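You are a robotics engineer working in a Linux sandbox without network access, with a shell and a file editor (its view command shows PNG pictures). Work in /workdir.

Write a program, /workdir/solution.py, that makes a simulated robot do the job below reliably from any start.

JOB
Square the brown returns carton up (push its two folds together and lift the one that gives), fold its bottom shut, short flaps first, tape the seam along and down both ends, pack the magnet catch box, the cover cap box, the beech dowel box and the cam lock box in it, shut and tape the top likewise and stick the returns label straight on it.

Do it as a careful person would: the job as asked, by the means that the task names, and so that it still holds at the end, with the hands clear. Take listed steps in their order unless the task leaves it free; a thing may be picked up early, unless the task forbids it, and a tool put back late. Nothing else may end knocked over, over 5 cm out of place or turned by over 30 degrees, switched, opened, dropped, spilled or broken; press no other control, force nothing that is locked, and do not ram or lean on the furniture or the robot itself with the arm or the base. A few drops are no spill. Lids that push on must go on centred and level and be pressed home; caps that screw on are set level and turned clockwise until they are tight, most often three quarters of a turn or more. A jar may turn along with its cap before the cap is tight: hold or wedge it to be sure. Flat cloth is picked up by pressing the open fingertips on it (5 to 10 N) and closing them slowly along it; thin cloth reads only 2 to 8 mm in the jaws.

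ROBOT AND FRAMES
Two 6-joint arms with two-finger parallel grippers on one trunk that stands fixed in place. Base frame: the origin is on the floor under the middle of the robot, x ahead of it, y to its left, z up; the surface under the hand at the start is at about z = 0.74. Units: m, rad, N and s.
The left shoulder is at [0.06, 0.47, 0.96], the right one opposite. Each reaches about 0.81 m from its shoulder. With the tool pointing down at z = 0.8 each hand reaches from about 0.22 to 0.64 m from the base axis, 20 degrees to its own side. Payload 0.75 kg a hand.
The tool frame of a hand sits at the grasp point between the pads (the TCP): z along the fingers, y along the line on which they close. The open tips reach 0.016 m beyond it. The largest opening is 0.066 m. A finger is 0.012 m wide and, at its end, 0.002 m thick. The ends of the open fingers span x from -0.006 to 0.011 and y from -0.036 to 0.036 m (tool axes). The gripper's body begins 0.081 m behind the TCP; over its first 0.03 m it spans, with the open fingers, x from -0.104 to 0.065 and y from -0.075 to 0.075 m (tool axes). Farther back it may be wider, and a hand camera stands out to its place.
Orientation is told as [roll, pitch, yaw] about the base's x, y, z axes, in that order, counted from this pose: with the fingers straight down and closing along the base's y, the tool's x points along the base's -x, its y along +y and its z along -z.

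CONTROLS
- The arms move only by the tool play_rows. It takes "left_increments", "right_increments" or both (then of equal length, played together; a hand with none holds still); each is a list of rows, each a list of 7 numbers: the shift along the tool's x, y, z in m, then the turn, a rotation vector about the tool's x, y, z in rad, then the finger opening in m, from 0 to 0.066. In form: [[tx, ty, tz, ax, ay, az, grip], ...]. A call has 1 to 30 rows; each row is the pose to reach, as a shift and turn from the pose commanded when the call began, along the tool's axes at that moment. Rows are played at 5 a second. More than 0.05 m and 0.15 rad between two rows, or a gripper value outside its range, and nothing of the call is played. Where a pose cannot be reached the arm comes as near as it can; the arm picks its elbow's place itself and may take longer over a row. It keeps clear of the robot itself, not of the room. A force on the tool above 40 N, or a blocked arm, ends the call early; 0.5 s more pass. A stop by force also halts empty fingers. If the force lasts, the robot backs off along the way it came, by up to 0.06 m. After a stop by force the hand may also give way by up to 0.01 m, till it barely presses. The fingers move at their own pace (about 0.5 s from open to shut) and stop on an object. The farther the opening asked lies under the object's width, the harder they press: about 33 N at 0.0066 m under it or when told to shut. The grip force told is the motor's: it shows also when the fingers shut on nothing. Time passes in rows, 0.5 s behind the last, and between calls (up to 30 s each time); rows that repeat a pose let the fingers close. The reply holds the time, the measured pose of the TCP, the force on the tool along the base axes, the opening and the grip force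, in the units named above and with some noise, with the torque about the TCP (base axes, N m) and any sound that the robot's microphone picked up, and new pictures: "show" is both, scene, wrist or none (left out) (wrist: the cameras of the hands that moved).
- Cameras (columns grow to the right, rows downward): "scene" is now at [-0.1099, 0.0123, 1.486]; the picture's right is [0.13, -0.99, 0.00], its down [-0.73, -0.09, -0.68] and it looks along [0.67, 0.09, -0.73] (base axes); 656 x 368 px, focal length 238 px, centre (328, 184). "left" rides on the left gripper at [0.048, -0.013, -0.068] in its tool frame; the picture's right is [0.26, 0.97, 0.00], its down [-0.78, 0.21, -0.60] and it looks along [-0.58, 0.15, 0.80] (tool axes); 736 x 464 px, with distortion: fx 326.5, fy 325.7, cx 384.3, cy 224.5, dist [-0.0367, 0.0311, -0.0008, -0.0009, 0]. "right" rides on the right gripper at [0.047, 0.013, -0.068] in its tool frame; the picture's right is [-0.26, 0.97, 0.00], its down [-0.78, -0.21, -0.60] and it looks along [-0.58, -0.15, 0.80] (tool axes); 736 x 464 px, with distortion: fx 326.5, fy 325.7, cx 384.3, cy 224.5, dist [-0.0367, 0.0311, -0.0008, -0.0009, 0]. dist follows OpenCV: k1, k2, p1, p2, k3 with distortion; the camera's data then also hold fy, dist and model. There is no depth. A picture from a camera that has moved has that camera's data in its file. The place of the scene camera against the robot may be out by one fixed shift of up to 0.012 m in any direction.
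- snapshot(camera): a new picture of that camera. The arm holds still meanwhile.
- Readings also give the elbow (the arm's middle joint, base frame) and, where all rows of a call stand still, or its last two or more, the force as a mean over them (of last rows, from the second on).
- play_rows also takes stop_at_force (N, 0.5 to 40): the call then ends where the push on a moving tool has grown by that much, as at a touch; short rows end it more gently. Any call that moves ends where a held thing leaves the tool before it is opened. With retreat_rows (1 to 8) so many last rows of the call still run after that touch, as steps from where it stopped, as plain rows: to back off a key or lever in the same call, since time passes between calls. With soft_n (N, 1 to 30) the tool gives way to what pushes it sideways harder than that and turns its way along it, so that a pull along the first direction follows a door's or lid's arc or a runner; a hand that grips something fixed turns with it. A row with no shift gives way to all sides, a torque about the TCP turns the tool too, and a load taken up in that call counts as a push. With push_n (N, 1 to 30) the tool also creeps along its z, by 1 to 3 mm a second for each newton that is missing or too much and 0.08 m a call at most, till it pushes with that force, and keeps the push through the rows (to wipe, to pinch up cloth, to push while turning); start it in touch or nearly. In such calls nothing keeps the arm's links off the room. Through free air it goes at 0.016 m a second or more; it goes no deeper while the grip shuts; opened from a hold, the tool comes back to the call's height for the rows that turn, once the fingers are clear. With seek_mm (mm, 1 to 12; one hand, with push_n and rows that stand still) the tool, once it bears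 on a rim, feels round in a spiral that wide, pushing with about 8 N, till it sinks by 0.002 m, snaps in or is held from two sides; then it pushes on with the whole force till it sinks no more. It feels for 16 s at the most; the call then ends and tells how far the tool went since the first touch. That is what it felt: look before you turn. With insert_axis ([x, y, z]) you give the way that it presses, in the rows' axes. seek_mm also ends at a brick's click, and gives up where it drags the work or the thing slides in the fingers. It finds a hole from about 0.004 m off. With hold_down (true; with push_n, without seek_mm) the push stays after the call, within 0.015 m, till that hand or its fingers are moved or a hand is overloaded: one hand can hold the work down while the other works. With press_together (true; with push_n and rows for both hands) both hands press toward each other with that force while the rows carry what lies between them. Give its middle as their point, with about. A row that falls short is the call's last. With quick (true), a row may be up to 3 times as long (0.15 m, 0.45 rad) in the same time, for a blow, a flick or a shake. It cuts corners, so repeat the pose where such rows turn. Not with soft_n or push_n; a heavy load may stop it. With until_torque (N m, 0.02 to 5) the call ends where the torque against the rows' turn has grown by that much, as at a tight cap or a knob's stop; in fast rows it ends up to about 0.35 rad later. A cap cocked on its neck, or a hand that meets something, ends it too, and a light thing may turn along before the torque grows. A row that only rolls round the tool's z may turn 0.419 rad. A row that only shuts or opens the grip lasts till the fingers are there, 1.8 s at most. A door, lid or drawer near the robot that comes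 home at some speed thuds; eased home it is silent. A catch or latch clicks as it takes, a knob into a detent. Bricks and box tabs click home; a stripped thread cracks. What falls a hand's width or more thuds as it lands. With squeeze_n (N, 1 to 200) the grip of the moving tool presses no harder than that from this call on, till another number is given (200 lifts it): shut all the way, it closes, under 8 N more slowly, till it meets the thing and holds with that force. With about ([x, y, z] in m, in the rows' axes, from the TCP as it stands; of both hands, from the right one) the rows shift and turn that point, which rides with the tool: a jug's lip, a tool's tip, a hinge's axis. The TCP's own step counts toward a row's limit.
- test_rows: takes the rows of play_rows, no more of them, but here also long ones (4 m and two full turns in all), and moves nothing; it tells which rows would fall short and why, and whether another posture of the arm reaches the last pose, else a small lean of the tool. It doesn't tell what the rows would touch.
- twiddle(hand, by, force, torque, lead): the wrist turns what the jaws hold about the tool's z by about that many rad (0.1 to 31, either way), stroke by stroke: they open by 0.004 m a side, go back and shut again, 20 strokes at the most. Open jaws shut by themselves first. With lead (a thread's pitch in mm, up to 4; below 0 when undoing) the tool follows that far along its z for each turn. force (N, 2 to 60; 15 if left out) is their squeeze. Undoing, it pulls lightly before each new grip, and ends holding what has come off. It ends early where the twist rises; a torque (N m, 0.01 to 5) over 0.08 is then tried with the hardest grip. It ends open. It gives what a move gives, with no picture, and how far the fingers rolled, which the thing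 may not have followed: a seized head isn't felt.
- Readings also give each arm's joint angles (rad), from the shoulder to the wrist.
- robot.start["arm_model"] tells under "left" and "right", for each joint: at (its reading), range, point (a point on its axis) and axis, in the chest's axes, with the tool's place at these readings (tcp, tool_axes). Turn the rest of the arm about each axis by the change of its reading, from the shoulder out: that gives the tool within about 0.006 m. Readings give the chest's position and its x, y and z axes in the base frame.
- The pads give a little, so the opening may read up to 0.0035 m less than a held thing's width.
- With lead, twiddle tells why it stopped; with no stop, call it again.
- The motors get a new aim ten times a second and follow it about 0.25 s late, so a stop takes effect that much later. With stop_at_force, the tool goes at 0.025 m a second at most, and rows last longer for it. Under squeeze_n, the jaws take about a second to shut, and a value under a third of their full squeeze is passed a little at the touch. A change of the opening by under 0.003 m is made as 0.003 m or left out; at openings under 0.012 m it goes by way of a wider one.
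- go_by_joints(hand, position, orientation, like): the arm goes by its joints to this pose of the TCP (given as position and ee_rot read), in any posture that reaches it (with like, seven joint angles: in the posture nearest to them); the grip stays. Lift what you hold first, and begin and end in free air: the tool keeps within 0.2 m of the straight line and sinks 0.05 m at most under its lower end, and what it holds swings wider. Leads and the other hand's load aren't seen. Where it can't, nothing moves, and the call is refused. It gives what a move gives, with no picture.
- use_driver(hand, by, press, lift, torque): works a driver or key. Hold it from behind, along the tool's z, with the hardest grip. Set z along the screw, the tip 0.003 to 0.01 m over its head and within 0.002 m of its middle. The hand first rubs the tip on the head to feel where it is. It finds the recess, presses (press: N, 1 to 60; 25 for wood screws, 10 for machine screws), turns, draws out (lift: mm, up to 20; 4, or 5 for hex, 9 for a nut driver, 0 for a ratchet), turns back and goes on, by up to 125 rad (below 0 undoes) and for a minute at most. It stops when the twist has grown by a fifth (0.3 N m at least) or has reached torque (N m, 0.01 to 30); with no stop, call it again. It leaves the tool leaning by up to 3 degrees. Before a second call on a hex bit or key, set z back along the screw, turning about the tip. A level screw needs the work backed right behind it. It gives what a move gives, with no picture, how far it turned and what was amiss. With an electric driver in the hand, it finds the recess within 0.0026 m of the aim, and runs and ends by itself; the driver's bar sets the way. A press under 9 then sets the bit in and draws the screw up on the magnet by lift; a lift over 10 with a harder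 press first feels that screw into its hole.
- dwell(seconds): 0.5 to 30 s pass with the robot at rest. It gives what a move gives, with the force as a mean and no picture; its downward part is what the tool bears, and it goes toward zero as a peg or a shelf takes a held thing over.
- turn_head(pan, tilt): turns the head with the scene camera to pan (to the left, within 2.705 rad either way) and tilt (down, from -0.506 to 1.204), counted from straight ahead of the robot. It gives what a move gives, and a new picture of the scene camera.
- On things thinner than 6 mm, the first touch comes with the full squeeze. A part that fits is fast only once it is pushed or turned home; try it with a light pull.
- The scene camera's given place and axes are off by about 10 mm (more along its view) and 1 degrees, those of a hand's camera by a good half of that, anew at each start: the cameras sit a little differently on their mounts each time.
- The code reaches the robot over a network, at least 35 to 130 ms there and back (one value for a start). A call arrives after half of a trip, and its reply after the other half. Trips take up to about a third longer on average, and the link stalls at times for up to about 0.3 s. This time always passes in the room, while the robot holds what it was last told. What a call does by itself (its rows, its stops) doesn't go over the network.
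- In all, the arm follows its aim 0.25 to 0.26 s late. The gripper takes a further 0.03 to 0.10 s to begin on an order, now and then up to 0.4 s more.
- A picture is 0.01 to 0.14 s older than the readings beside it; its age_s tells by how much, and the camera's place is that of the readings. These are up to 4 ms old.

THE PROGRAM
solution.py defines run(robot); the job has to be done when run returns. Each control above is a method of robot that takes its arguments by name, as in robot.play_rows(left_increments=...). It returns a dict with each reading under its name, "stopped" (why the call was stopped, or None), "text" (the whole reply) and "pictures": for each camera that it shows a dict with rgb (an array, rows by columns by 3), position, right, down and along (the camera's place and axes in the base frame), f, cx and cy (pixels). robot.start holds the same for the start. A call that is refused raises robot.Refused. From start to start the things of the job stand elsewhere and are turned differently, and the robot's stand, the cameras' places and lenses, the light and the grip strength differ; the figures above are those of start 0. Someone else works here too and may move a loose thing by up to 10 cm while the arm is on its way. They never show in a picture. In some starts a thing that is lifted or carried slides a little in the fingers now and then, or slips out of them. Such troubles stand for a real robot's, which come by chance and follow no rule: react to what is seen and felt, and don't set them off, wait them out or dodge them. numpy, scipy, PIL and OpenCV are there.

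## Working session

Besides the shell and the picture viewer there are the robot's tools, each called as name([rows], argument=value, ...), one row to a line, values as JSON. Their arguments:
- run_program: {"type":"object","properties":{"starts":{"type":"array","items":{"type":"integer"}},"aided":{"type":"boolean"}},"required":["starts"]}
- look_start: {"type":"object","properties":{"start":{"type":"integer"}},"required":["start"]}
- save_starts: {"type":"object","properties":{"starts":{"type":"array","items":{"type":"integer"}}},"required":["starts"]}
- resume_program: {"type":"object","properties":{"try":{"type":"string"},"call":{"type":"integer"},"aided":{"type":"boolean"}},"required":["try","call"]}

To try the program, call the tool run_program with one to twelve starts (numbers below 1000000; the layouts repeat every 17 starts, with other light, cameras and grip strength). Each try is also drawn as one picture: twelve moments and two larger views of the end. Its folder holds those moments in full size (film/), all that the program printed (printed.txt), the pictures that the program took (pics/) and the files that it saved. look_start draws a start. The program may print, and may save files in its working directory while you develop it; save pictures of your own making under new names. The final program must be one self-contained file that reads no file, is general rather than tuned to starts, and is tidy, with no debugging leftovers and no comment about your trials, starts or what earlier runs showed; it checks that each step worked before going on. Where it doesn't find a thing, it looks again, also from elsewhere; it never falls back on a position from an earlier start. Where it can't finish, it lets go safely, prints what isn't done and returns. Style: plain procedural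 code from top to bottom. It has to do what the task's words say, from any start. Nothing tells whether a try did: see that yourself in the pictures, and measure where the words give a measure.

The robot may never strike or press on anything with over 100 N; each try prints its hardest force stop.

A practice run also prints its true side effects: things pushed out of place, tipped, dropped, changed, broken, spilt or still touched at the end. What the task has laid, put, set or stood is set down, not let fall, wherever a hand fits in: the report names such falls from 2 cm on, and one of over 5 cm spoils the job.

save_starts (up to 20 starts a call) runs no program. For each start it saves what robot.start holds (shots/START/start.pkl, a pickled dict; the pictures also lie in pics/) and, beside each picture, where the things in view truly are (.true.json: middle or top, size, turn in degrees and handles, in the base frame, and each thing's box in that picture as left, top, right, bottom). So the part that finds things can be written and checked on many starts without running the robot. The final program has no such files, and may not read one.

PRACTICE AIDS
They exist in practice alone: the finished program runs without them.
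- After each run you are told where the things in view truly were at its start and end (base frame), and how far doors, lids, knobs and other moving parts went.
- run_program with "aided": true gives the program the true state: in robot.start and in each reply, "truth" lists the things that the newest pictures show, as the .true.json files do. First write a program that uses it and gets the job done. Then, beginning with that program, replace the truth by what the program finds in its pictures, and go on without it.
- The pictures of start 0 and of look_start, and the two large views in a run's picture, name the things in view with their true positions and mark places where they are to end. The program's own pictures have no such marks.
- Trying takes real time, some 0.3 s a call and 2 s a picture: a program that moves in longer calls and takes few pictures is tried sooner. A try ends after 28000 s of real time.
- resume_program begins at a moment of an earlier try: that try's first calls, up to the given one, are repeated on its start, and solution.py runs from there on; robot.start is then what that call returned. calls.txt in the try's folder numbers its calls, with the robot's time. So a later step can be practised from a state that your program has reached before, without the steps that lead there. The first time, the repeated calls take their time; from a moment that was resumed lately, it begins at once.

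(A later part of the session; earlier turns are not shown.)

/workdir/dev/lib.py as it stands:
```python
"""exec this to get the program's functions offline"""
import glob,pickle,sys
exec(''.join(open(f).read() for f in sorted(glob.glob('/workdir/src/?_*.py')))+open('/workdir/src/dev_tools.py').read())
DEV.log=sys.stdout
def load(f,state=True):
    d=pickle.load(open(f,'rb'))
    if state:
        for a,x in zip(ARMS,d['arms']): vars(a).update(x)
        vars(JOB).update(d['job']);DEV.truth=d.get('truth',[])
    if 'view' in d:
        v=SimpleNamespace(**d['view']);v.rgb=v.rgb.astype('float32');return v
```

```bash
cd /workdir && grep -n -A28 "== put_board_back" runs/083_start103/log.txt | cut -c1-210 | head -50; grep -n -A14 "board drag" runs/083_start103/log.txt | head -60 | cut -c1-200
```

```text
1580:== put_board_back call 864 t=1554 real 2218
1581-  v180s_put_board_back t=1554 K[0.379 -0.044 0.792] x[-0.72 0.70 0.00] z[0.00 0.00 1.00] phi=87.9 bt=90 rt=93
1582-    board 0.96 [0.390 0.372] 81 [0.38, 0.377, 0.744] -98.0
1583-   board drag [12 -44 0] 1.0
1584-    866 l p[0.392 0.372 0.800] e[1.7 0.4 1.1] r[0.0 -0.3 0.3] f[-5 2 3] w50.0 q[0.3 0.3 2.2 -0.1 0.7 0.2]
1585-  v181s_put_board_back t=1558 K[0.379 -0.044 0.792] x[-0.72 0.70 -0.00] z[-0.00 0.00 1.00] phi=87.9 bt=90 ft=90 lt=93 rt=93
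1586-    board 0.92 [0.386 0.372] 81 [0.38, 0.377, 0.744] -98.0
1587-    868 l p[0.390 0.372 0.754] e[0.1 0.3 0.0] r[0.2 -0.0 0.0] f[1 -0 4] w50.0 q[0.3 0.4 2.2 -0.1 0.6 0.2]
1588-    869 l p[0.389 0.372 0.754] e[-0.9 0.1 1.2] r[0.1 0.1 -0.1] f[0 -0 6] w50.0 q[0.3 0.4 2.2 -0.1 0.6 0.2]
1589-    870 l p[0.389 0.372 0.753] e[-0.9 0.1 2.0] r[0.0 0.1 -0.0] f[-1 2 13] w50.0 q[0.3 0.4 2.2 -0.1 0.5 0.2]
1590-    871 l p[0.390 0.372 0.754] e[-0.4 0.2 0.7] r[0.1 -0.0 -0.2] f[4 -3 8] w49.6 q[0.3 0.4 2.2 -0.1 0.5 0.2]
1591-    872 l p[0.390 0.370 0.753] e[-11.8 41.6 -0.3] r[0.5 0.7 -0.8] f[4 -3 5] w50.0 q[0.3 0.4 2.2 -0.1 0.6 0.2]
1592-    !! stopped in row 3 (left hand): the force on the tool passed its limit at 44 N (the readings are from after the stop); the commanded pose is now the measured one stopped in row 3 (left hand): the forc
1593-   TROUBLE stopped in row 3 (left hand): the force on the tool passed its limit at 44 N (the readings are from after the stop); the commanded pose is now the measured one
1594-    873 l p[0.390 0.370 0.753] e[0.4 -0.1 0.0] r[-0.0 -0.1 -0.0] f[4 -3 4] w50.0 q[0.3 0.4 2.2 -0.1 0.6 0.2]
1595-    873 r p[0.269 -0.422 1.058] e[-0.4 -0.1 -0.1] r[-0.0 0.1 0.0] f[-3 0 -2] w40.0 q[0.1 -0.7 2.2 0.1 1.3 -0.2]
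1596-    874 l p[0.387 0.371 0.842] e[-1.2 1.0 -1.2] r[0.1 0.3 0.1] f[-1 1 -5] w50.0 q[0.3 0.2 2.1 -0.1 0.9 0.2]
1597-    875 r p[0.257 -0.426 1.143] e[0.7 -0.1 -2.8] r[0.1 0.8 -0.2] f[-3 -0 -6] w40.0 q[0.1 -0.7 1.8 0.2 1.6 -0.2]
1598-    876 l p[0.268 0.421 1.057] e[-1.7 0.6 -2.7] r[0.2 0.6 0.2] f[4 -2 2] w50.0 q[0.2 -0.7 2.2 0.0 1.4 -0.2]
1599-    878 r p[0.271 -0.420 1.058] e[0.7 -0.3 -2.1] r[0.1 0.8 0.1] f[4 -0 6] w40.0 q[0.1 -0.7 2.2 0.2 1.4 -0.2]
1600-  v182s_put_board_back t=1575 K[0.378 -0.044 0.792] x[-0.72 0.70 0.00] z[0.00 -0.00 1.00] phi=87.9 bt=90 rt=93
1601-    carton r0 (0.385 -0.051 135.5) skew -2.0 flaps [90 87 89 90] share 0.92 ERR [6.9 -7.1] -0.5 skew -2.1
1602-  v183s_put_board_back t=1575 K[0.378 -0.044 0.792] x[-0.72 0.70 0.00] z[0.00 -0.00 1.00] phi=87.9 bt=90 rt=93
1603-    board 0.96 [0.390 0.372] 81 [0.38, 0.377, 0.744] -98.0
1604-   board drag [12 -44 0] 1.0
1605-    882 l p[0.391 0.372 0.800] e[0.8 0.4 0.7] r[0.0 -0.2 -0.1] f[-5 2 2] w50.0 q[0.3 0.3 2.2 -0.1 0.7 0.2]
1606-  v184s_put_board_back t=1579 K[0.379 -0.044 0.792] x[-0.72 0.70 0.00] z[0.00 0.00 1.00] phi=87.9 bt=90 ft=90 lt=93 rt=93
1607-    board 0.92 [0.386 0.372] 81 [0.38, 0.377, 0.744] -98.0
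1608-    884 l p[0.390 0.372 0.755] e[-0.3 -0.1 0.5] r[0.3 0.1 0.1] f[1 -0 3] w50.0 q[0.3 0.4 2.2 -0.1 0.6 0.2]
189:   board drag [-24 66 0] 1.0
190-    97 l p[0.403 0.328 0.800] e[1.1 -0.3 1.0] r[0.2 -0.3 -0.0] f[-5 2 3] w50.0 q[0.4 0.3 2.1 -0.1 0.7 0.3]
191-  v036s_square_up t=193 K[0.455 -0.012 0.746] x[0.13 0.99 -0.00] z[0.99 -0.13 0.00] phi=2.0 
192-    board 0.88 [0.402 0.336] 81 [0.393, 0.341, 0.744] -98.0
193-    99 l p[0.402 0.328 0.754] e[-0.5 -0.5 0.4] r[-0.0 -0.2 0.2] f[1 -0 2] w50.0 q[0.4 0.4 2.1 -0.1 0.6 0.3]
194-    100 l p[0.401 0.328 0.753] e[-1.1 -0.2 0.8] r[-0.0 -0.1 0.2] f[1 -0 4] w50.0 q[0.4 0.4 2.1 -0.1 0.6 0.3]
195-    101 l p[0.401 0.328 0.753] e[-1.0 -0.0 1.6] r[0.0 -0.2 0.1] f[-4 0 10] w50.0 q[0.4 0.4 2.1 -0.1 0.6 0.3]
196-    102 l p[0.401 0.328 0.753] e[-1.0 -0.0 3.1] r[0.0 -0.2 0.0] f[-4 1 13] w50.0 q[0.4 0.4 2.1 -0.1 0.6 0.3]
197-    103 l p[0.401 0.327 0.753] e[-0.8 -0.7 0.7] r[0.1 -0.3 -0.5] f[8 -4 13] w49.6 q[0.4 0.4 2.1 -0.1 0.6 0.3]
198-    104 l p[0.378 0.389 0.754] e[0.2 -4.3 1.0] r[-0.3 -0.5 -0.7] f[7 -7 14] w49.2 q[0.2 0.3 2.3 -0.1 0.5 0.1]
199-    105 l p[0.378 0.393 0.753] e[-0.2 -1.2 0.7] r[-0.0 -0.4 -0.3] f[3 -1 -4] w50.0 q[0.2 0.3 2.3 -0.1 0.5 0.1]
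200-    106 l p[0.378 0.394 0.812] e[-0.2 -0.1 -0.3] r[-0.3 -0.3 -0.3] f[-1 -1 -4] w50.0 q[0.2 0.2 2.2 -0.0 0.7 0.1]
201-    107 l p[0.270 0.420 1.059] e[-0.2 0.2 -0.9] r[0.1 0.4 -0.1] f[0 -2 -4] w50.0 q[0.2 -0.7 2.2 0.0 1.4 -0.2]
202-  v037s_square_up t=207  phi=90.0 
203-    board 0.92 [0.394 0.356] -9 [0.383, 0.369, 0.744] -98.0
--
254:   board drag [-9 30 0] 1.0
255-    118 l p[0.389 0.363 0.800] e[1.4 -0.6 1.1] r[-0.1 -0.4 -0.0] f[-5 1 1] w50.0 q[0.3 0.2 2.2 -0.1 0.7 0.2]
256-  v041s_square_up t=223 K[0.455 -0.012 0.748] x[0.13 0.99 -0.02] z[0.99 -0.13 0.00] phi=2.0 
257-    board 0.87 [0.394 0.356] -9 [0.383, 0.369, 0.744] -98.0
258-    120 l p[0.388 0.364 0.755] e[0.6 -0.3 0.9] r[0.2 -0.0 -0.1] f[2 0 3] w50.0 q[0.3 0.4 2.2 -0.1 0.6 0.2]
259-    121 l p[0.387 0.364 0.753] e[-0.2 0.1 0.4] r[0.3 0.1 -0.1] f[1 -1 6] w50.0 q[0.3 0.4 2.2 -0.1 0.6 0.2]
260-    122 l p[0.388 0.364 0.753] e[0.2 0.2 1.9] r[0.3 -0.1 -0.2] f[0 1 9] w50.0 q[0.3 0.4 2.2 -0.1 0.5 0.2]
261-    123 l p[0.388 0.364 0.753] e[0.6 0.1 3.4] r[0.3 -0.2 -0.1] f[-3 1 15] w50.0 q[0.3 0.4 2.2 -0.1 0.5 0.2]
262-    124 l p[0.387 0.364 0.753] e[-0.4 -0.1 0.5] r[0.1 -0.2 -0.6] f[10 -2 11] w50.0 q[0.3 0.4 2.2 -0.1 0.5 0.2]
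263-    125 l p[0.378 0.388 0.753] e[-0.1 -5.4 0.5] r[-0.1 -0.3 -0.5] f[6 -8 13] w49.2 q[0.3 0.3 2.2 -0.1 0.5 0.1]
264-    126 l p[0.379 0.393 0.754] e[0.6 -0.5 1.0] r[-0.2 -0.2 0.1] f[5 -2 -4] w50.0 q[0.2 0.3 2.3 -0.1 0.5 0.1]
265-    127 l p[0.379 0.394 0.813] e[0.9 0.3 0.6] r[-0.1 0.0 0.1] f[0 1 -6] w50.0 q[0.2 0.2 2.2 -0.1 0.7 0.1]
266-    128 l p[0.269 0.420 1.059] e[-0.9 -0.2 -1.4] r[0.3 0.2 0.0] f[0 -2 -3] w50.0 q[0.2 -0.7 2.2 0.0 1.4 -0.2]
267-  v042s_square_up t=236  phi=90.0 
268-    board 0.91 [0.394 0.360] -9 [0.382, 0.371, 0.744] -98.0
--
319:   board drag [-9 28 0] 1.0
320-    139 l p[0.388 0.366 0.799] e[1.2 0.2 0.5] r[0.0 -0.3 0.0] f[-4 1 2] w50.0 q[0.3 0.2 2.2 -0.1 0.7 0.2]
321-  v046s_square_up t=252 K[0.455 -0.012 0.748] x[0.13 0.99 -0.02] z[0.99 -0.13 0.00] phi=2.0 
322-    board 0.87 [0.390 0.364] 81 [0.382, 0.371, 0.744] -98.0
323-    141 l p[0.388 0.366 0.754] e[0.6 0.0 0.4] r[0.3 -0.0 -0.1] f[2 -0 4] w50.0 q[0.3 0.4 2.2 -0.1 0.6 0.2]
324-    142 l p[0.388 0.366 0.753] e[0.7 0.2 0.9] r[0.4 -0.0 -0.2] f[1 -0 6] w50.0 q[0.3 0.4 2.2 -0.1 0.6 0.2]
325-    143 l p[0.388 0.366 0.753] e[1.1 0.1 2.4] r[0.3 -0.1 -0.2] f[0 2 10] w50.0 q[0.3 0.4 2.2 -0.1 0.5 0.2]
326-    144 l p[0.387 0.365 0.753] e[-0.1 -0.2 0.0] r[0.2 -0.1 -0.5] f[10 -2 10] w50.0 q[0.3 0.4 2.2 -0.1 0.5 0.2]
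327-    145 l p[0.378 0.389 0.754] e[-0.4 -4.6 0.3] r[-0.2 0.0 -0.7] f[6 -6 12] w49.2 q[0.3 0.3 2.2 -0.1 0.5 0.1]
328-    146 l p[0.379 0.393 0.755] e[0.9 -0.8 1.5] r[-0.3 -0.3 -0.2] f[5 -1 -4] w50.0 q[0.2 0.3 2.3 -0.1 0.5 0.1]
329-    147 l p[0.379 0.395 0.813] e[0.8 0.9 -0.7] r[-0.2 -0.0 -0.2] f[-1 -1 -5] w50.0 q[0.2 0.2 2.2 -0.1 0.7 0.1]
330-    148 l p[0.270 0.420 1.059] e[-0.4 -0.2 -1.1] r[0.1 0.3 -0.3] f[0 -1 -4] w50.0 q[0.2 -0.7 2.2 0.0 1.4 -0.2]
331-  v047s_square_up t=265  phi=90.0 
332-    board 0.91 [0.390 0.360] -9 [0.38, 0.375, 0.744] -98.0
333-    151 l p[0.342 0.380 1.038] e[0.2 -0.0 0.6] r[-0.0 -0.1 -0.1] f[-6 3 -4] w65.9 q[0.3 0.1 1.5 -0.1 2.0 -0.3]
--
383:   board drag [-7 24 0] 1.0
384-    159 l p[0.388 0.369 0.801] e[3.1 -1.1 2.4] r[-0.1 -0.7 -0.2] f[-1 1 3] w50.0 q[0.3 0.2 2.2 -0.1 0.7 0.2]
385-  v051s_square_up t=281 K[0.455 -0.012 0.748] x[0.13 0.99 -0.02] z[0.99 -0.13 0.00] phi=2.0 
386-    board 0.87 [0.390 0.360] -9 [0.38, 0.375, 0.744] -98.0
387-    161 l p[0.385 0.370 0.755] e[0.2 0.2 1.0] r[0.2 0.0 0.2] f[2 0 4] w50.0 q[0.3 0.4 2.2 -0.1 0.5 0.2]
388-    162 l p[0.385 0.370 0.753] e[-0.4 -0.2 0.6] r[0.2 0.0 0.1] f[3 0 5] w50.0 q[0.3 0.4 2.2 -0.1 0.5 0.2]
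389-    163 l p[0.385 0.370 0.753] e[0.0 -0.2 2.1] r[0.3 -0.1 0.1] f[1 1 9] w50.0 q[0.3 0.4 2.2 -0.1 0.5 0.2]
390-    164 l p[0.385 0.370 0.753] e[0.2 -0.3 3.6] r[0.2 -0.2 0.1] f[-2 1 15] w50.0 q[0.3 0.4 2.2 -0.1 0.5 0.2]
391-    165 l p[0.385 0.369 0.753] e[-0.5 -0.3 -0.0] r[0.2 -0.1 -0.6] f[9 -1 10] w50.0 q[0.3 0.4 2.2 -0.1 0.5 0.2]
392-    166 l p[0.378 0.389 0.753] e[-0.5 -4.6 0.3] r[-0.1 -0.1 -0.6] f[6 -8 13] w49.2 q[0.3 0.3 2.2 -0.1 0.5 0.1]
393-    167 l p[0.378 0.393 0.754] e[0.3 -0.7 0.8] r[-0.2 -0.2 0.1] f[2 -2 -4] w50.0 q[0.2 0.3 2.3 -0.1 0.5 0.1]
394-    168 l p[0.379 0.394 0.814] e[1.2 0.7 0.7] r[-0.1 -0.4 -0.0] f[-1 0 -6] w50.0 q[0.2 0.2 2.2 -0.1 0.7 0.1]
```

```bash
cd /workdir && for s in 102 103 105 109 110 112 113 115 116 117; do echo "--$s"; grep -h -A1 "board drag\|PLACE.*aside" runs/083_start$s/printed.txt | grep "board\|aside" | cut -c1-110 | head -12; done
```

```text
--102
--103
--105
--109
--110
--112
--113
--115
--116
--117
```

```bash
cd /workdir && cat dev/u1.py | head -30; grep -n "board" runs/083_start103/printed.txt | cut -c1-220 | tail -8; for s in 102 103 105 109 110 112 113 115 116 117; do echo "--$s"; grep -h -A1 "board drag" runs/083_start$s/log.txt | grep "board drag" | cut -c1-50 | tr '\n' ';'; echo; done
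```

```text
exec(open('/workdir/dev/lib.py').read())
ims=[]
for f in sys.argv[1:]:
    v=load(glob.glob(f)[0]);ims.append(cv2.resize(v.rgb.astype('uint8'),(512,322),interpolation=cv2.INTER_AREA))
n=3 if len(ims)>4 else 2
while len(ims)%n: ims.append(ims[0]*0)
cv2.imwrite('/workdir/dev/v.png',np.vstack([np.hstack(ims[k:k+n]) for k in range(0,len(ims),n)])[...,::-1])
--102
   board drag [24 66 0] -inf;
--103
   board drag [-24 66 0] 1.0;   board drag [-9 30 0] 1.0;   board drag [-9 28 0] 1.0;   board drag [-7 24 0] 1.0;   board drag [12 -44 0] 1.0;   board drag [12 -44 0] 1.0;   board drag [12 -36 0] 1.0;   board drag [12 -36 0] 1.0;
--105
   board drag [24 66 0] 1.0;   board drag [7 36 0] 1.0;   board drag [6 27 0] 1.0;   board drag [3 20 0] 1.0;
--109

--110
   board drag [24 66 0] 1.0;   board drag [12 19 0] 1.0;
--112
   board drag [24 66 0] -inf;
--113
   board drag [24 66 0] 1.0;   board drag [27 69 0] 1.0;   board drag [-24 -64 0] 1.0;
--115
   board drag [24 66 0] 1.0;   board drag [11 18 0] 1.0;   board drag [12 19 0] 1.0;   board drag [10 16 0] 1.0;
--116

--117
   board drag [24 66 0] -inf;
```

```bash
cd /workdir && python3 - <<'E'
exec(open('/workdir/dev/lib.py').read())
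ims=[]
for f in ['runs/083_start103/v036s*','runs/083_start103/v047s*','runs/083_start103/v181s*','runs/083_start103/v183s*']:
    v=load(glob.glob(f)[0]);ims.append(cv2.resize(v.rgb.astype('uint8')[20:260,0:360],(720,480),interpolation=cv2.INTER_CUBIC))
cv2.imwrite('/workdir/dev/v.png',np.vstack([np.hstack(ims[k:k+2]) for k in (0,2)])[...,::-1])
E
for s in 105 115 110 113; do echo "-- $s"; grep -A1 "board drag" runs/083_start$s/log.txt >/dev/null; grep "^    board 0" runs/083_start$s/log.txt | awk '{print $6,$7,$8,$9}' | uniq | tr '\n' ';'; echo; done
```

```text
-- 105
[0.381, 0.289, 0.744] 159.0;[0.395, 0.329, 0.744] 157.0;[0.397, 0.338, 0.744] 156.0;[0.399, 0.345, 0.744] 157.0;[0.4, 0.348, 0.744] 157.0;
-- 115
[0.423, 0.198, 0.744] -180.0;[0.44, 0.246, 0.744] 180.0;[0.44, 0.247, 0.744] 180.0;[0.441, 0.248, 0.744] 180.0;[0.442, 0.251, 0.744] 180.0;
-- 110
[0.369, 0.17, 0.744] -44.0;[0.388, 0.221, 0.744] -45.0;[0.392, 0.228, 0.744] -46.0;
-- 113
[0.354, 0.226, 0.744] 71.0;[0.38, 0.289, 0.744] 70.0;[0.361, 0.229, 0.744] 71.0;
```

View /workdir/dev/v.png

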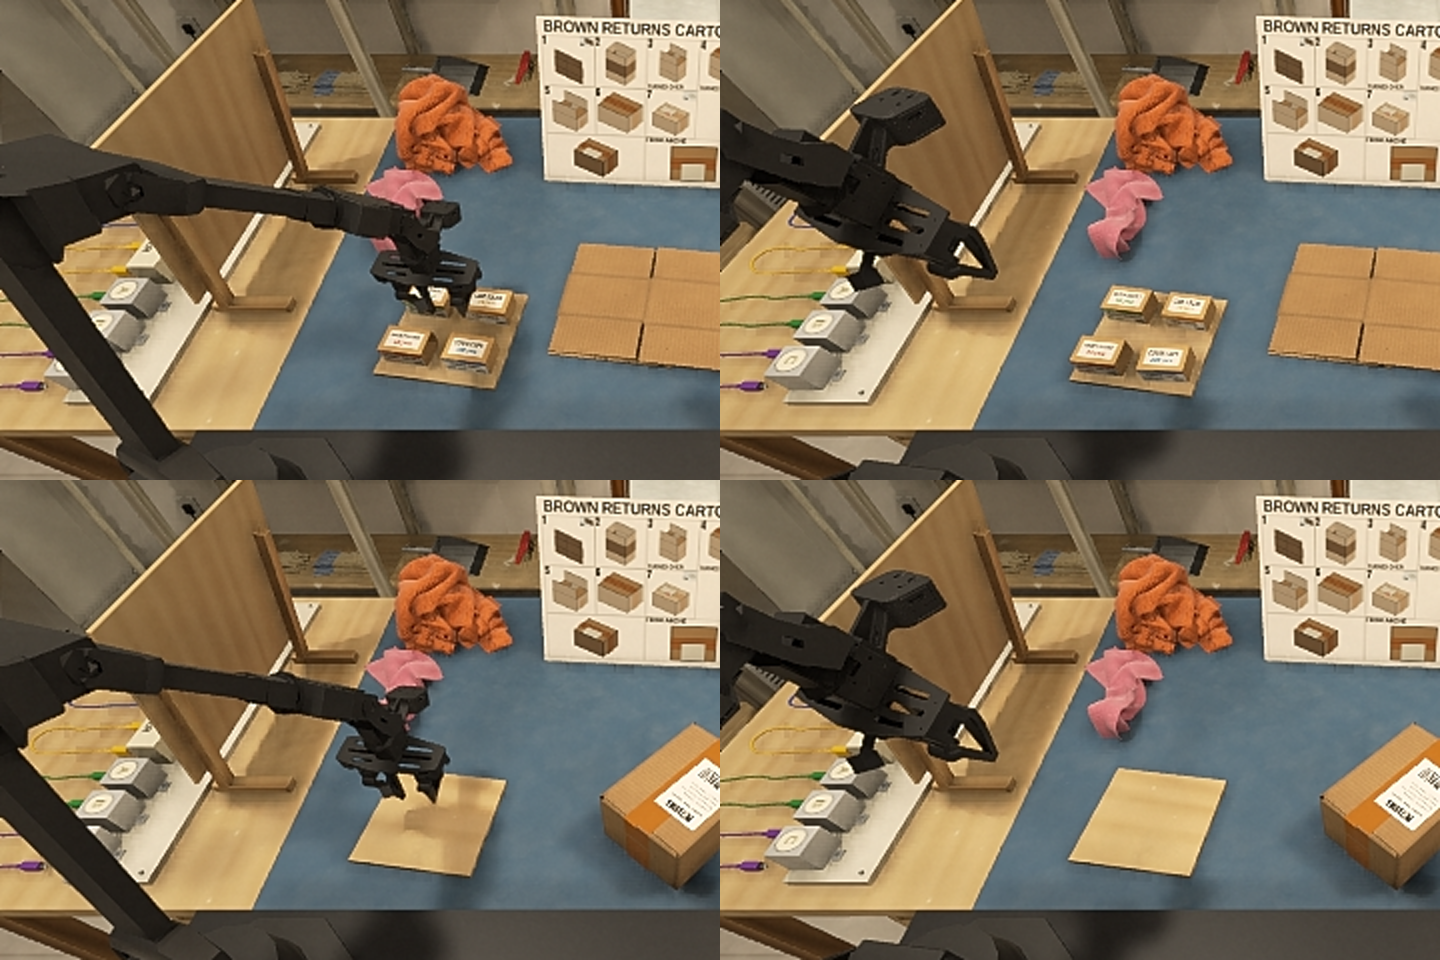

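```bash
cd /workdir && cp -r src src_bak_087 && cat dev/ed.py && cat dev/dry.py && cat dev/fake.py && sed -n 1,200p src/d_find.py
```

```text
def sub(file, old, new, n=1):
    p='/workdir/src/'+file; s=open(p).read()
    assert s.count(old)==n, (file, s.count(old), old[:80])
    open(p,'w').write(s.replace(old,new))
def between(file, first, last, new):
    """replaces from the beginning of first up to (not including) last; last None = end of file"""
    p='/workdir/src/'+file; s=open(p).read()
    assert s.count(first)==1, (file, s.count(first), first)
    a=s.index(first); b=len(s) if last is None else s.index(last,a+1)
    open(p,'w').write(s[:a]+new+s[b:])
exec(open('/workdir/dev/layout.py').read())
exec(open('/workdir/dev/fake.py').read())
import io
verbose='-v' in sys.argv
for s in [int(a) for a in sys.argv[1:] if a!='-v']:
    t=layout(s);JOB.packed=[];JOB.label_laid=False;JOB.board_home=None;JOB.heard='';b=t['returns board'];JOB.board=on_table(*b['centre'][:2],b['yaw'])@shift(z=0.009)
    for a in ARMS: a.grip=a.width=OPEN
    JOB.robot=SimpleNamespace(dwell=lambda **k:None)
    JOB.blocks.pop('carton',None)
    DEV.log=open('/workdir/dev/dry_%d.txt'%s,'w');CLOCK[0]=0;t0=time.time();res='ok'
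    for step,what in STEPS[1:]:
        step=globals()[step.__name__]
        log('==',what,'t=%.0f cpu %.0f'%(CLOCK[0],time.time()-t0))
        try: step()
        except (Trouble,AssertionError) as e:
            res='FAIL %s: %s'%(what,e);log(res);break
    print(s,res,'t=%.0f cpu %.0f'%(CLOCK[0],time.time()-t0),flush=True)
"""A kinematic stand-in for the robot: arms go where they are aimed."""
import time
CLOCK=[0.0]
def fake_send(arms,tracks,**o):
    CLOCK[0]+=0.2*len(tracks[0])+0.6
    for a,t in zip(arms,tracks): a.sent=t[-1]; a.q=a.aim; a.pose=tool_at(a,a.q); a.width=a.grip
send=fake_send
def go_by_joints(arm,q): pass
def peek(*a): pass
def take(r): pass
def look(arm=None): return None
JOB.robot=SimpleNamespace(dwell=lambda **k:None)
def see_carton(loose=1,others=()): note_carton(JOB.stand,JOB.roll); return 0.0
def see_gun_in_hand(**k): pass
def wrist_torque(): return 0.6
def label_slip(v): return np.eye(4)
_ct=cut_tape
def cut_tape():
    CUT[0]=True;_ct();CUT[0]=False
CUT=[False]
def see_flat(near=None): return JOB.flat if near is None else near
_drag=drag_flat
def drag_flat(flat,goal): _drag(flat,goal); JOB.flat=goal
def sight_gun(view,gun,*a,**k): return gun
def sight_box(view,box,*a,**k): return box
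def sight_label(view,l,*a,**k): return l
def box_in_hand(hold): return hold
def heard(s): return s=="rip" or CUT[0]
def survey_boxes(names,place):
    if names: assert look_at_ok(LEFT,vec(*place[:2],TABLE+0.04),0.36),'no survey view'
def look_at_ok(arm,target,d):
    global look
    look=lambda arm=None:1
    r=look_at(arm,target,d)
    look=lambda arm=None:None
    return r
def find_label(): assert look_at_ok(RIGHT,JOB.label[:3,3],0.3),'no label view'
def find_gun():
    assert look_at_ok(RIGHT,put(JOB.gun,GUN_MIDDLE-0.04*X),0.3),'no gun view'
def look_round():
    survey_boxes(['x'],JOB.board[:2,3]);park(LEFT);find_label();find_gun();park(RIGHT)
def feel(*legs): pass
_bt=between_tips
def between_tips(poses):
    v=_bt(poses)
    return v*(1-0.05*(v[2]<-0.045))
def find_board(): return SimpleNamespace(rgb=np.tile(vec(50,70,120).astype('float32'),(368,656,1)),camera=load('/workdir/runs/074_start3/v023s_look_round.pkl',False).camera,lens=np.array([[238,0,328],[0,238,184],[0,0,1.]]),distortion=np.zeros(5))
_dr=drag
def drag(arms,plans,force):
    _dr(arms,plans,force)
    if len(arms)==1: imagine_board(pose((plans[0][-2]-plans[0][1])[:3,3]))
def tape_runs(): return True


# ---------------------------------------------------------------- fitting outlines

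def drops(image, pixels, normals, reach, least):
    """For each pixel the way along its normal to the best drop of the image within reach, near ones preferred."""
    step = max(0.5, reach / 24)
    ways = np.arange(-reach - 3 * step, reach + 3.5 * step, step)
    profile = sample(image, pixels[:, None] + normals[:, None] * ways[:, None])
    drop = np.nan_to_num(profile[:, :-4] - profile[:, 4:])
    before, here, after, ways = drop[:, :-2], drop[:, 1:-1], drop[:, 2:], ways[3:-3]
    worth = np.where((here >= before) & (here > after) & (here > least), here / (1 + (1.5 * ways / reach) ** 2), 0)
    best = np.arange(len(pixels)), worth.argmax(axis=1)
    peak = 0.5 * (after - before)[best] / np.maximum((2 * here - before - after)[best], 1e-6)
    return np.where(worth[best] > 0, ways[best[1]] + step * peak, np.nan)


def fit_outline(view, image, outline_at, sizes, reaches, least, sides_at=None):
    """Fits the unknowns of an outline to where the image drops. Gives them and the share of the outline that fits.

    sides_at may tell for each point on which side the outside lies, or with 0 that it does not show.
    """
    x, share = np.zeros(len(sizes)), 0.0
    for reach in reaches:
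        points, ahead = outline_at(x)
        sides = sides_at(x) if sides_at else np.ones(len(points))
        pixels = project(view, points)
        normals = normals_at(pixels, project(view, ahead)) * sides[:, None]
        shown = np.flatnonzero((sides != 0) & np.isfinite(sample(image, pixels)))
        ways = drops(image, pixels[shown], normals[shown], reach, least)
        good, ways = shown[np.isfinite(ways)], ways[np.isfinite(ways)]
        if len(good) < 12:
            return x, 0.0

        def misfit(unknowns):
            return np.sum((project(view, outline_at(unknowns)[0][good]) - pixels[good]) * normals[good], axis=1) - ways

        x = solve(misfit, sizes, reach / 5, guess=x)[0]
        share = np.sum(np.abs(misfit(x)) < 0.4 * reach) / len(shown)
    return x, share


def first_hit(origin, rays, blocks):
    """How far along each ray the first of the blocks lies, in lengths of the ray."""
    nearest = np.full(len(rays), np.inf)
    for frame, half in blocks:
        start, along = put(frame, origin), rays @ frame[:3, :3].T + 1e-12
        ends = (np.stack([-half, half])[:, None] - start) / along
        enter, leave = ends.min(axis=0).max(axis=1), ends.max(axis=0).min(axis=1)
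        nearest = np.where((enter < leave) & (leave > 0), np.minimum(nearest, enter), nearest)
    return nearest


def block_edges(blocks, spacing):
    """Points along the edges of the blocks, and a point a little farther on for each."""
    found = [np.array(outline([(corner, corner + 2 * half * axis) for axis in np.eye(3) if half @ axis > spacing
                               for corner in corners(-half, half) if corner @ axis < 0], spacing)) for _, half in blocks]
    return lambda moved: np.concatenate([put(inverse(frame), each) for (frame, _), each in zip(moved, found)], axis=1)


def silhouette_sides(view, points, ahead, blocks, hiding):
    """For points on the edges of blocks, on which side the camera sees past all of them, or 0."""
    eye = view.camera[:3, 3]
    aside = np.cross(ahead - points, points - eye)
    aside *= 0.0004 / np.linalg.norm(aside, axis=1, keepdims=True)
    left, right = (np.isinf(first_hit(eye, points + way * aside - eye, blocks)) for way in (1, -1))
    return (1.0 * right - left) * (first_hit(eye, points - eye, hiding) > 1)


def robot_blocks():
    """What of the robot may hide things from the scene camera."""
    return [PLATFORM] + [each for arm in ARMS for each in arm_blocks(arm) + [
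        block(arm.pose, (-0.02, -arm.width / 2 - 0.02, -0.08), (0.02, arm.width / 2 + 0.02, TIP))]]


def rectangle(low, high, z=0.0):
    ring = [(low[0], low[1], z), (high[0], low[1], z), (high[0], high[1], z), (low[0], high[1], z)]
    return list(zip(ring, ring[1:] + ring[:1]))


def cylinder(middle, radius, half):
    return np.array([middle + put(spin(Z, turn), (radius, 0, z)) for turn in range(0, 360, 15) for z in (-half, half)])


def rounded_box(low, high, radius):
    ball = [radius * unit(way) for way in corners((-1, -1, -1), (1, 1, 1), 4)]
    return np.concatenate([corner + ball for corner in corners(np.add(low, radius), np.subtract(high, radius))])


def silhouette(view, frame, body):
    """The outline, as the camera sees it, of a convex body whose corners are given in a frame."""
    ring = body[cv2.convexHull(project(view, put(frame, body)).astype(np.float32), clockwise=True, returnPoints=False)[:, 0]]
    return [pair for pair in zip(ring, np.roll(ring, -1, axis=0)) if np.linalg.norm(pair[1] - pair[0]) > 0.001]


def fit_rigid(view, image, frame, segments, sizes, reach, least):
    """Fits the pose of a frame that carries an outline, looking so far for it. Gives the pose and the share that fits."""
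    points, ahead = outline(segments, 0.003)
    first = reach * view.lens[0, 0] / np.linalg.norm(put(frame, points.mean(axis=0)) - view.camera[:3, 3])
    x, share = fit_outline(view, image, lambda x: put(frame @ nudge(x), np.array([points, ahead])), np.array(sizes),
                           np.geomspace(max(first, 3), 3, 5), least)
    return frame @ nudge(x), share


def spot(view, parts, centre, half, height, step, yaws, count=1):
    """The scores and poses of the best matches of a level pattern. Each part is an image and a test for its area."""
    tops = [from_above(view, image.astype(np.float32), centre, (half, half), height, step) for image, _ in parts]
    grid, places = np.stack(np.meshgrid(*[np.arange(-60, 61) * step] * 2, indexing="ij"), -1), tops[0][1]
    scores = []
    for yaw in yaws:
        areas = [inside(*np.moveaxis(grid @ spin(Z, yaw)[:2, :2], -1, 0)).astype(np.float32) for _, inside in parts]
        scores.append(np.prod([np.maximum(cv2.filter2D(np.nan_to_num(top), -1, area / area.sum(), borderType=cv2.BORDER_CONSTANT), 0)
                               for (top, _), area in zip(tops, areas)], axis=0))
    scores, found = np.array(scores), []
    for _ in range(count):
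        turn, *place = np.unravel_index(scores.argmax(), scores.shape)
        found.append((scores.max() ** (1 / len(parts)), pose(places[tuple(place)]) @ spin(Z, yaws[turn])))
        scores[:, np.linalg.norm(places - places[tuple(place)], axis=-1) < 0.042] = 0
    return found


def within(half, outer=None):
    """The test for a rectangle about the origin, or for the band between it and a margin outside it."""
    def test(u, v):
        beyond = np.maximum(np.abs(u) - half[0], np.abs(v) - half[1])
        return beyond < 0 if outer is None else (beyond > 0) & (beyond < outer)
    return test


def look_at(arm, target, distance_off, attempt=0):
    """Looks down at a target between the open fingers, from another side at each attempt. Gives the view, or None."""
    bearing = math.degrees(math.atan2(*(target - arm.shoulder)[1::-1]))
    slants = [(8, 0), (24, 55), (24, -55), (34, 0), (16, 110), (16, -110), (20, 0)]
    views = [[aiming(arm, target - distance_off * (spin(Z, bearing + side) @ spin(Y, 90 - slant))[:3, 0], target, bearing + turn)]
             for slant, side in np.roll(slants, -attempt, axis=0) for turn in (180 + 0.6 * side, 0.6 * side)]
    score, plan, posture = best_plan(arm, views, obstacles(), 0.4)
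    if score <= 0:
        return None
    arm.grip = OPEN
    swing(arm, plan[0], posture)
    return look(arm)


def find(arm, what, spot_in, sight_in, middle, last=None):
    """Finds a thing exactly with a hand camera: where the scene camera suggests, where it last was, or anywhere."""
    for attempt in range(3):
        places = [put(rough, middle) for rough in spot_in(look(), (0.42, 0.0), 0.75) + [last] if rough is not None]
        for place in places + [vec(0.45, aside * arm.side, TABLE) for aside in (0.25, 0.55)] * (attempt > 0):
            view = look_at(arm, place, 0.3 + 0.04 * attempt, attempt)
            for rough in spot_in(view, place[:2], 0.25) if view else []:
                thing = sight_in(view, rough)
                if thing is not None:
                    return thing
        park(arm)
    raise Trouble(f"the {what} is not to be seen")


def close_in(arm, thing, hold, sight, stops):
    """Takes the hand to its hold on a thing by way of stops, at each of which it finds the thing anew.

    The hold and the stops are given in the thing's frame. Gives the thing's pose.
    """
    for stop in stops:
        move(arm, thing @ stop, speed=0.08)
        thing = sight(look(arm), thing)
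        if thing is None:
            raise Lost("a thing is no longer where it was seen")
    move(arm, thing @ stops[-1], thing @ hold, speed=0.05)
    settle(arm)
    return thing


def empty_hand(arm):
    arm.holds, arm.point, arm.load, arm.held = None, np.zeros(3), NO_LOAD, np.zeros((0, 3))


def either(found, otherwise):
    return otherwise if found is None else found
```

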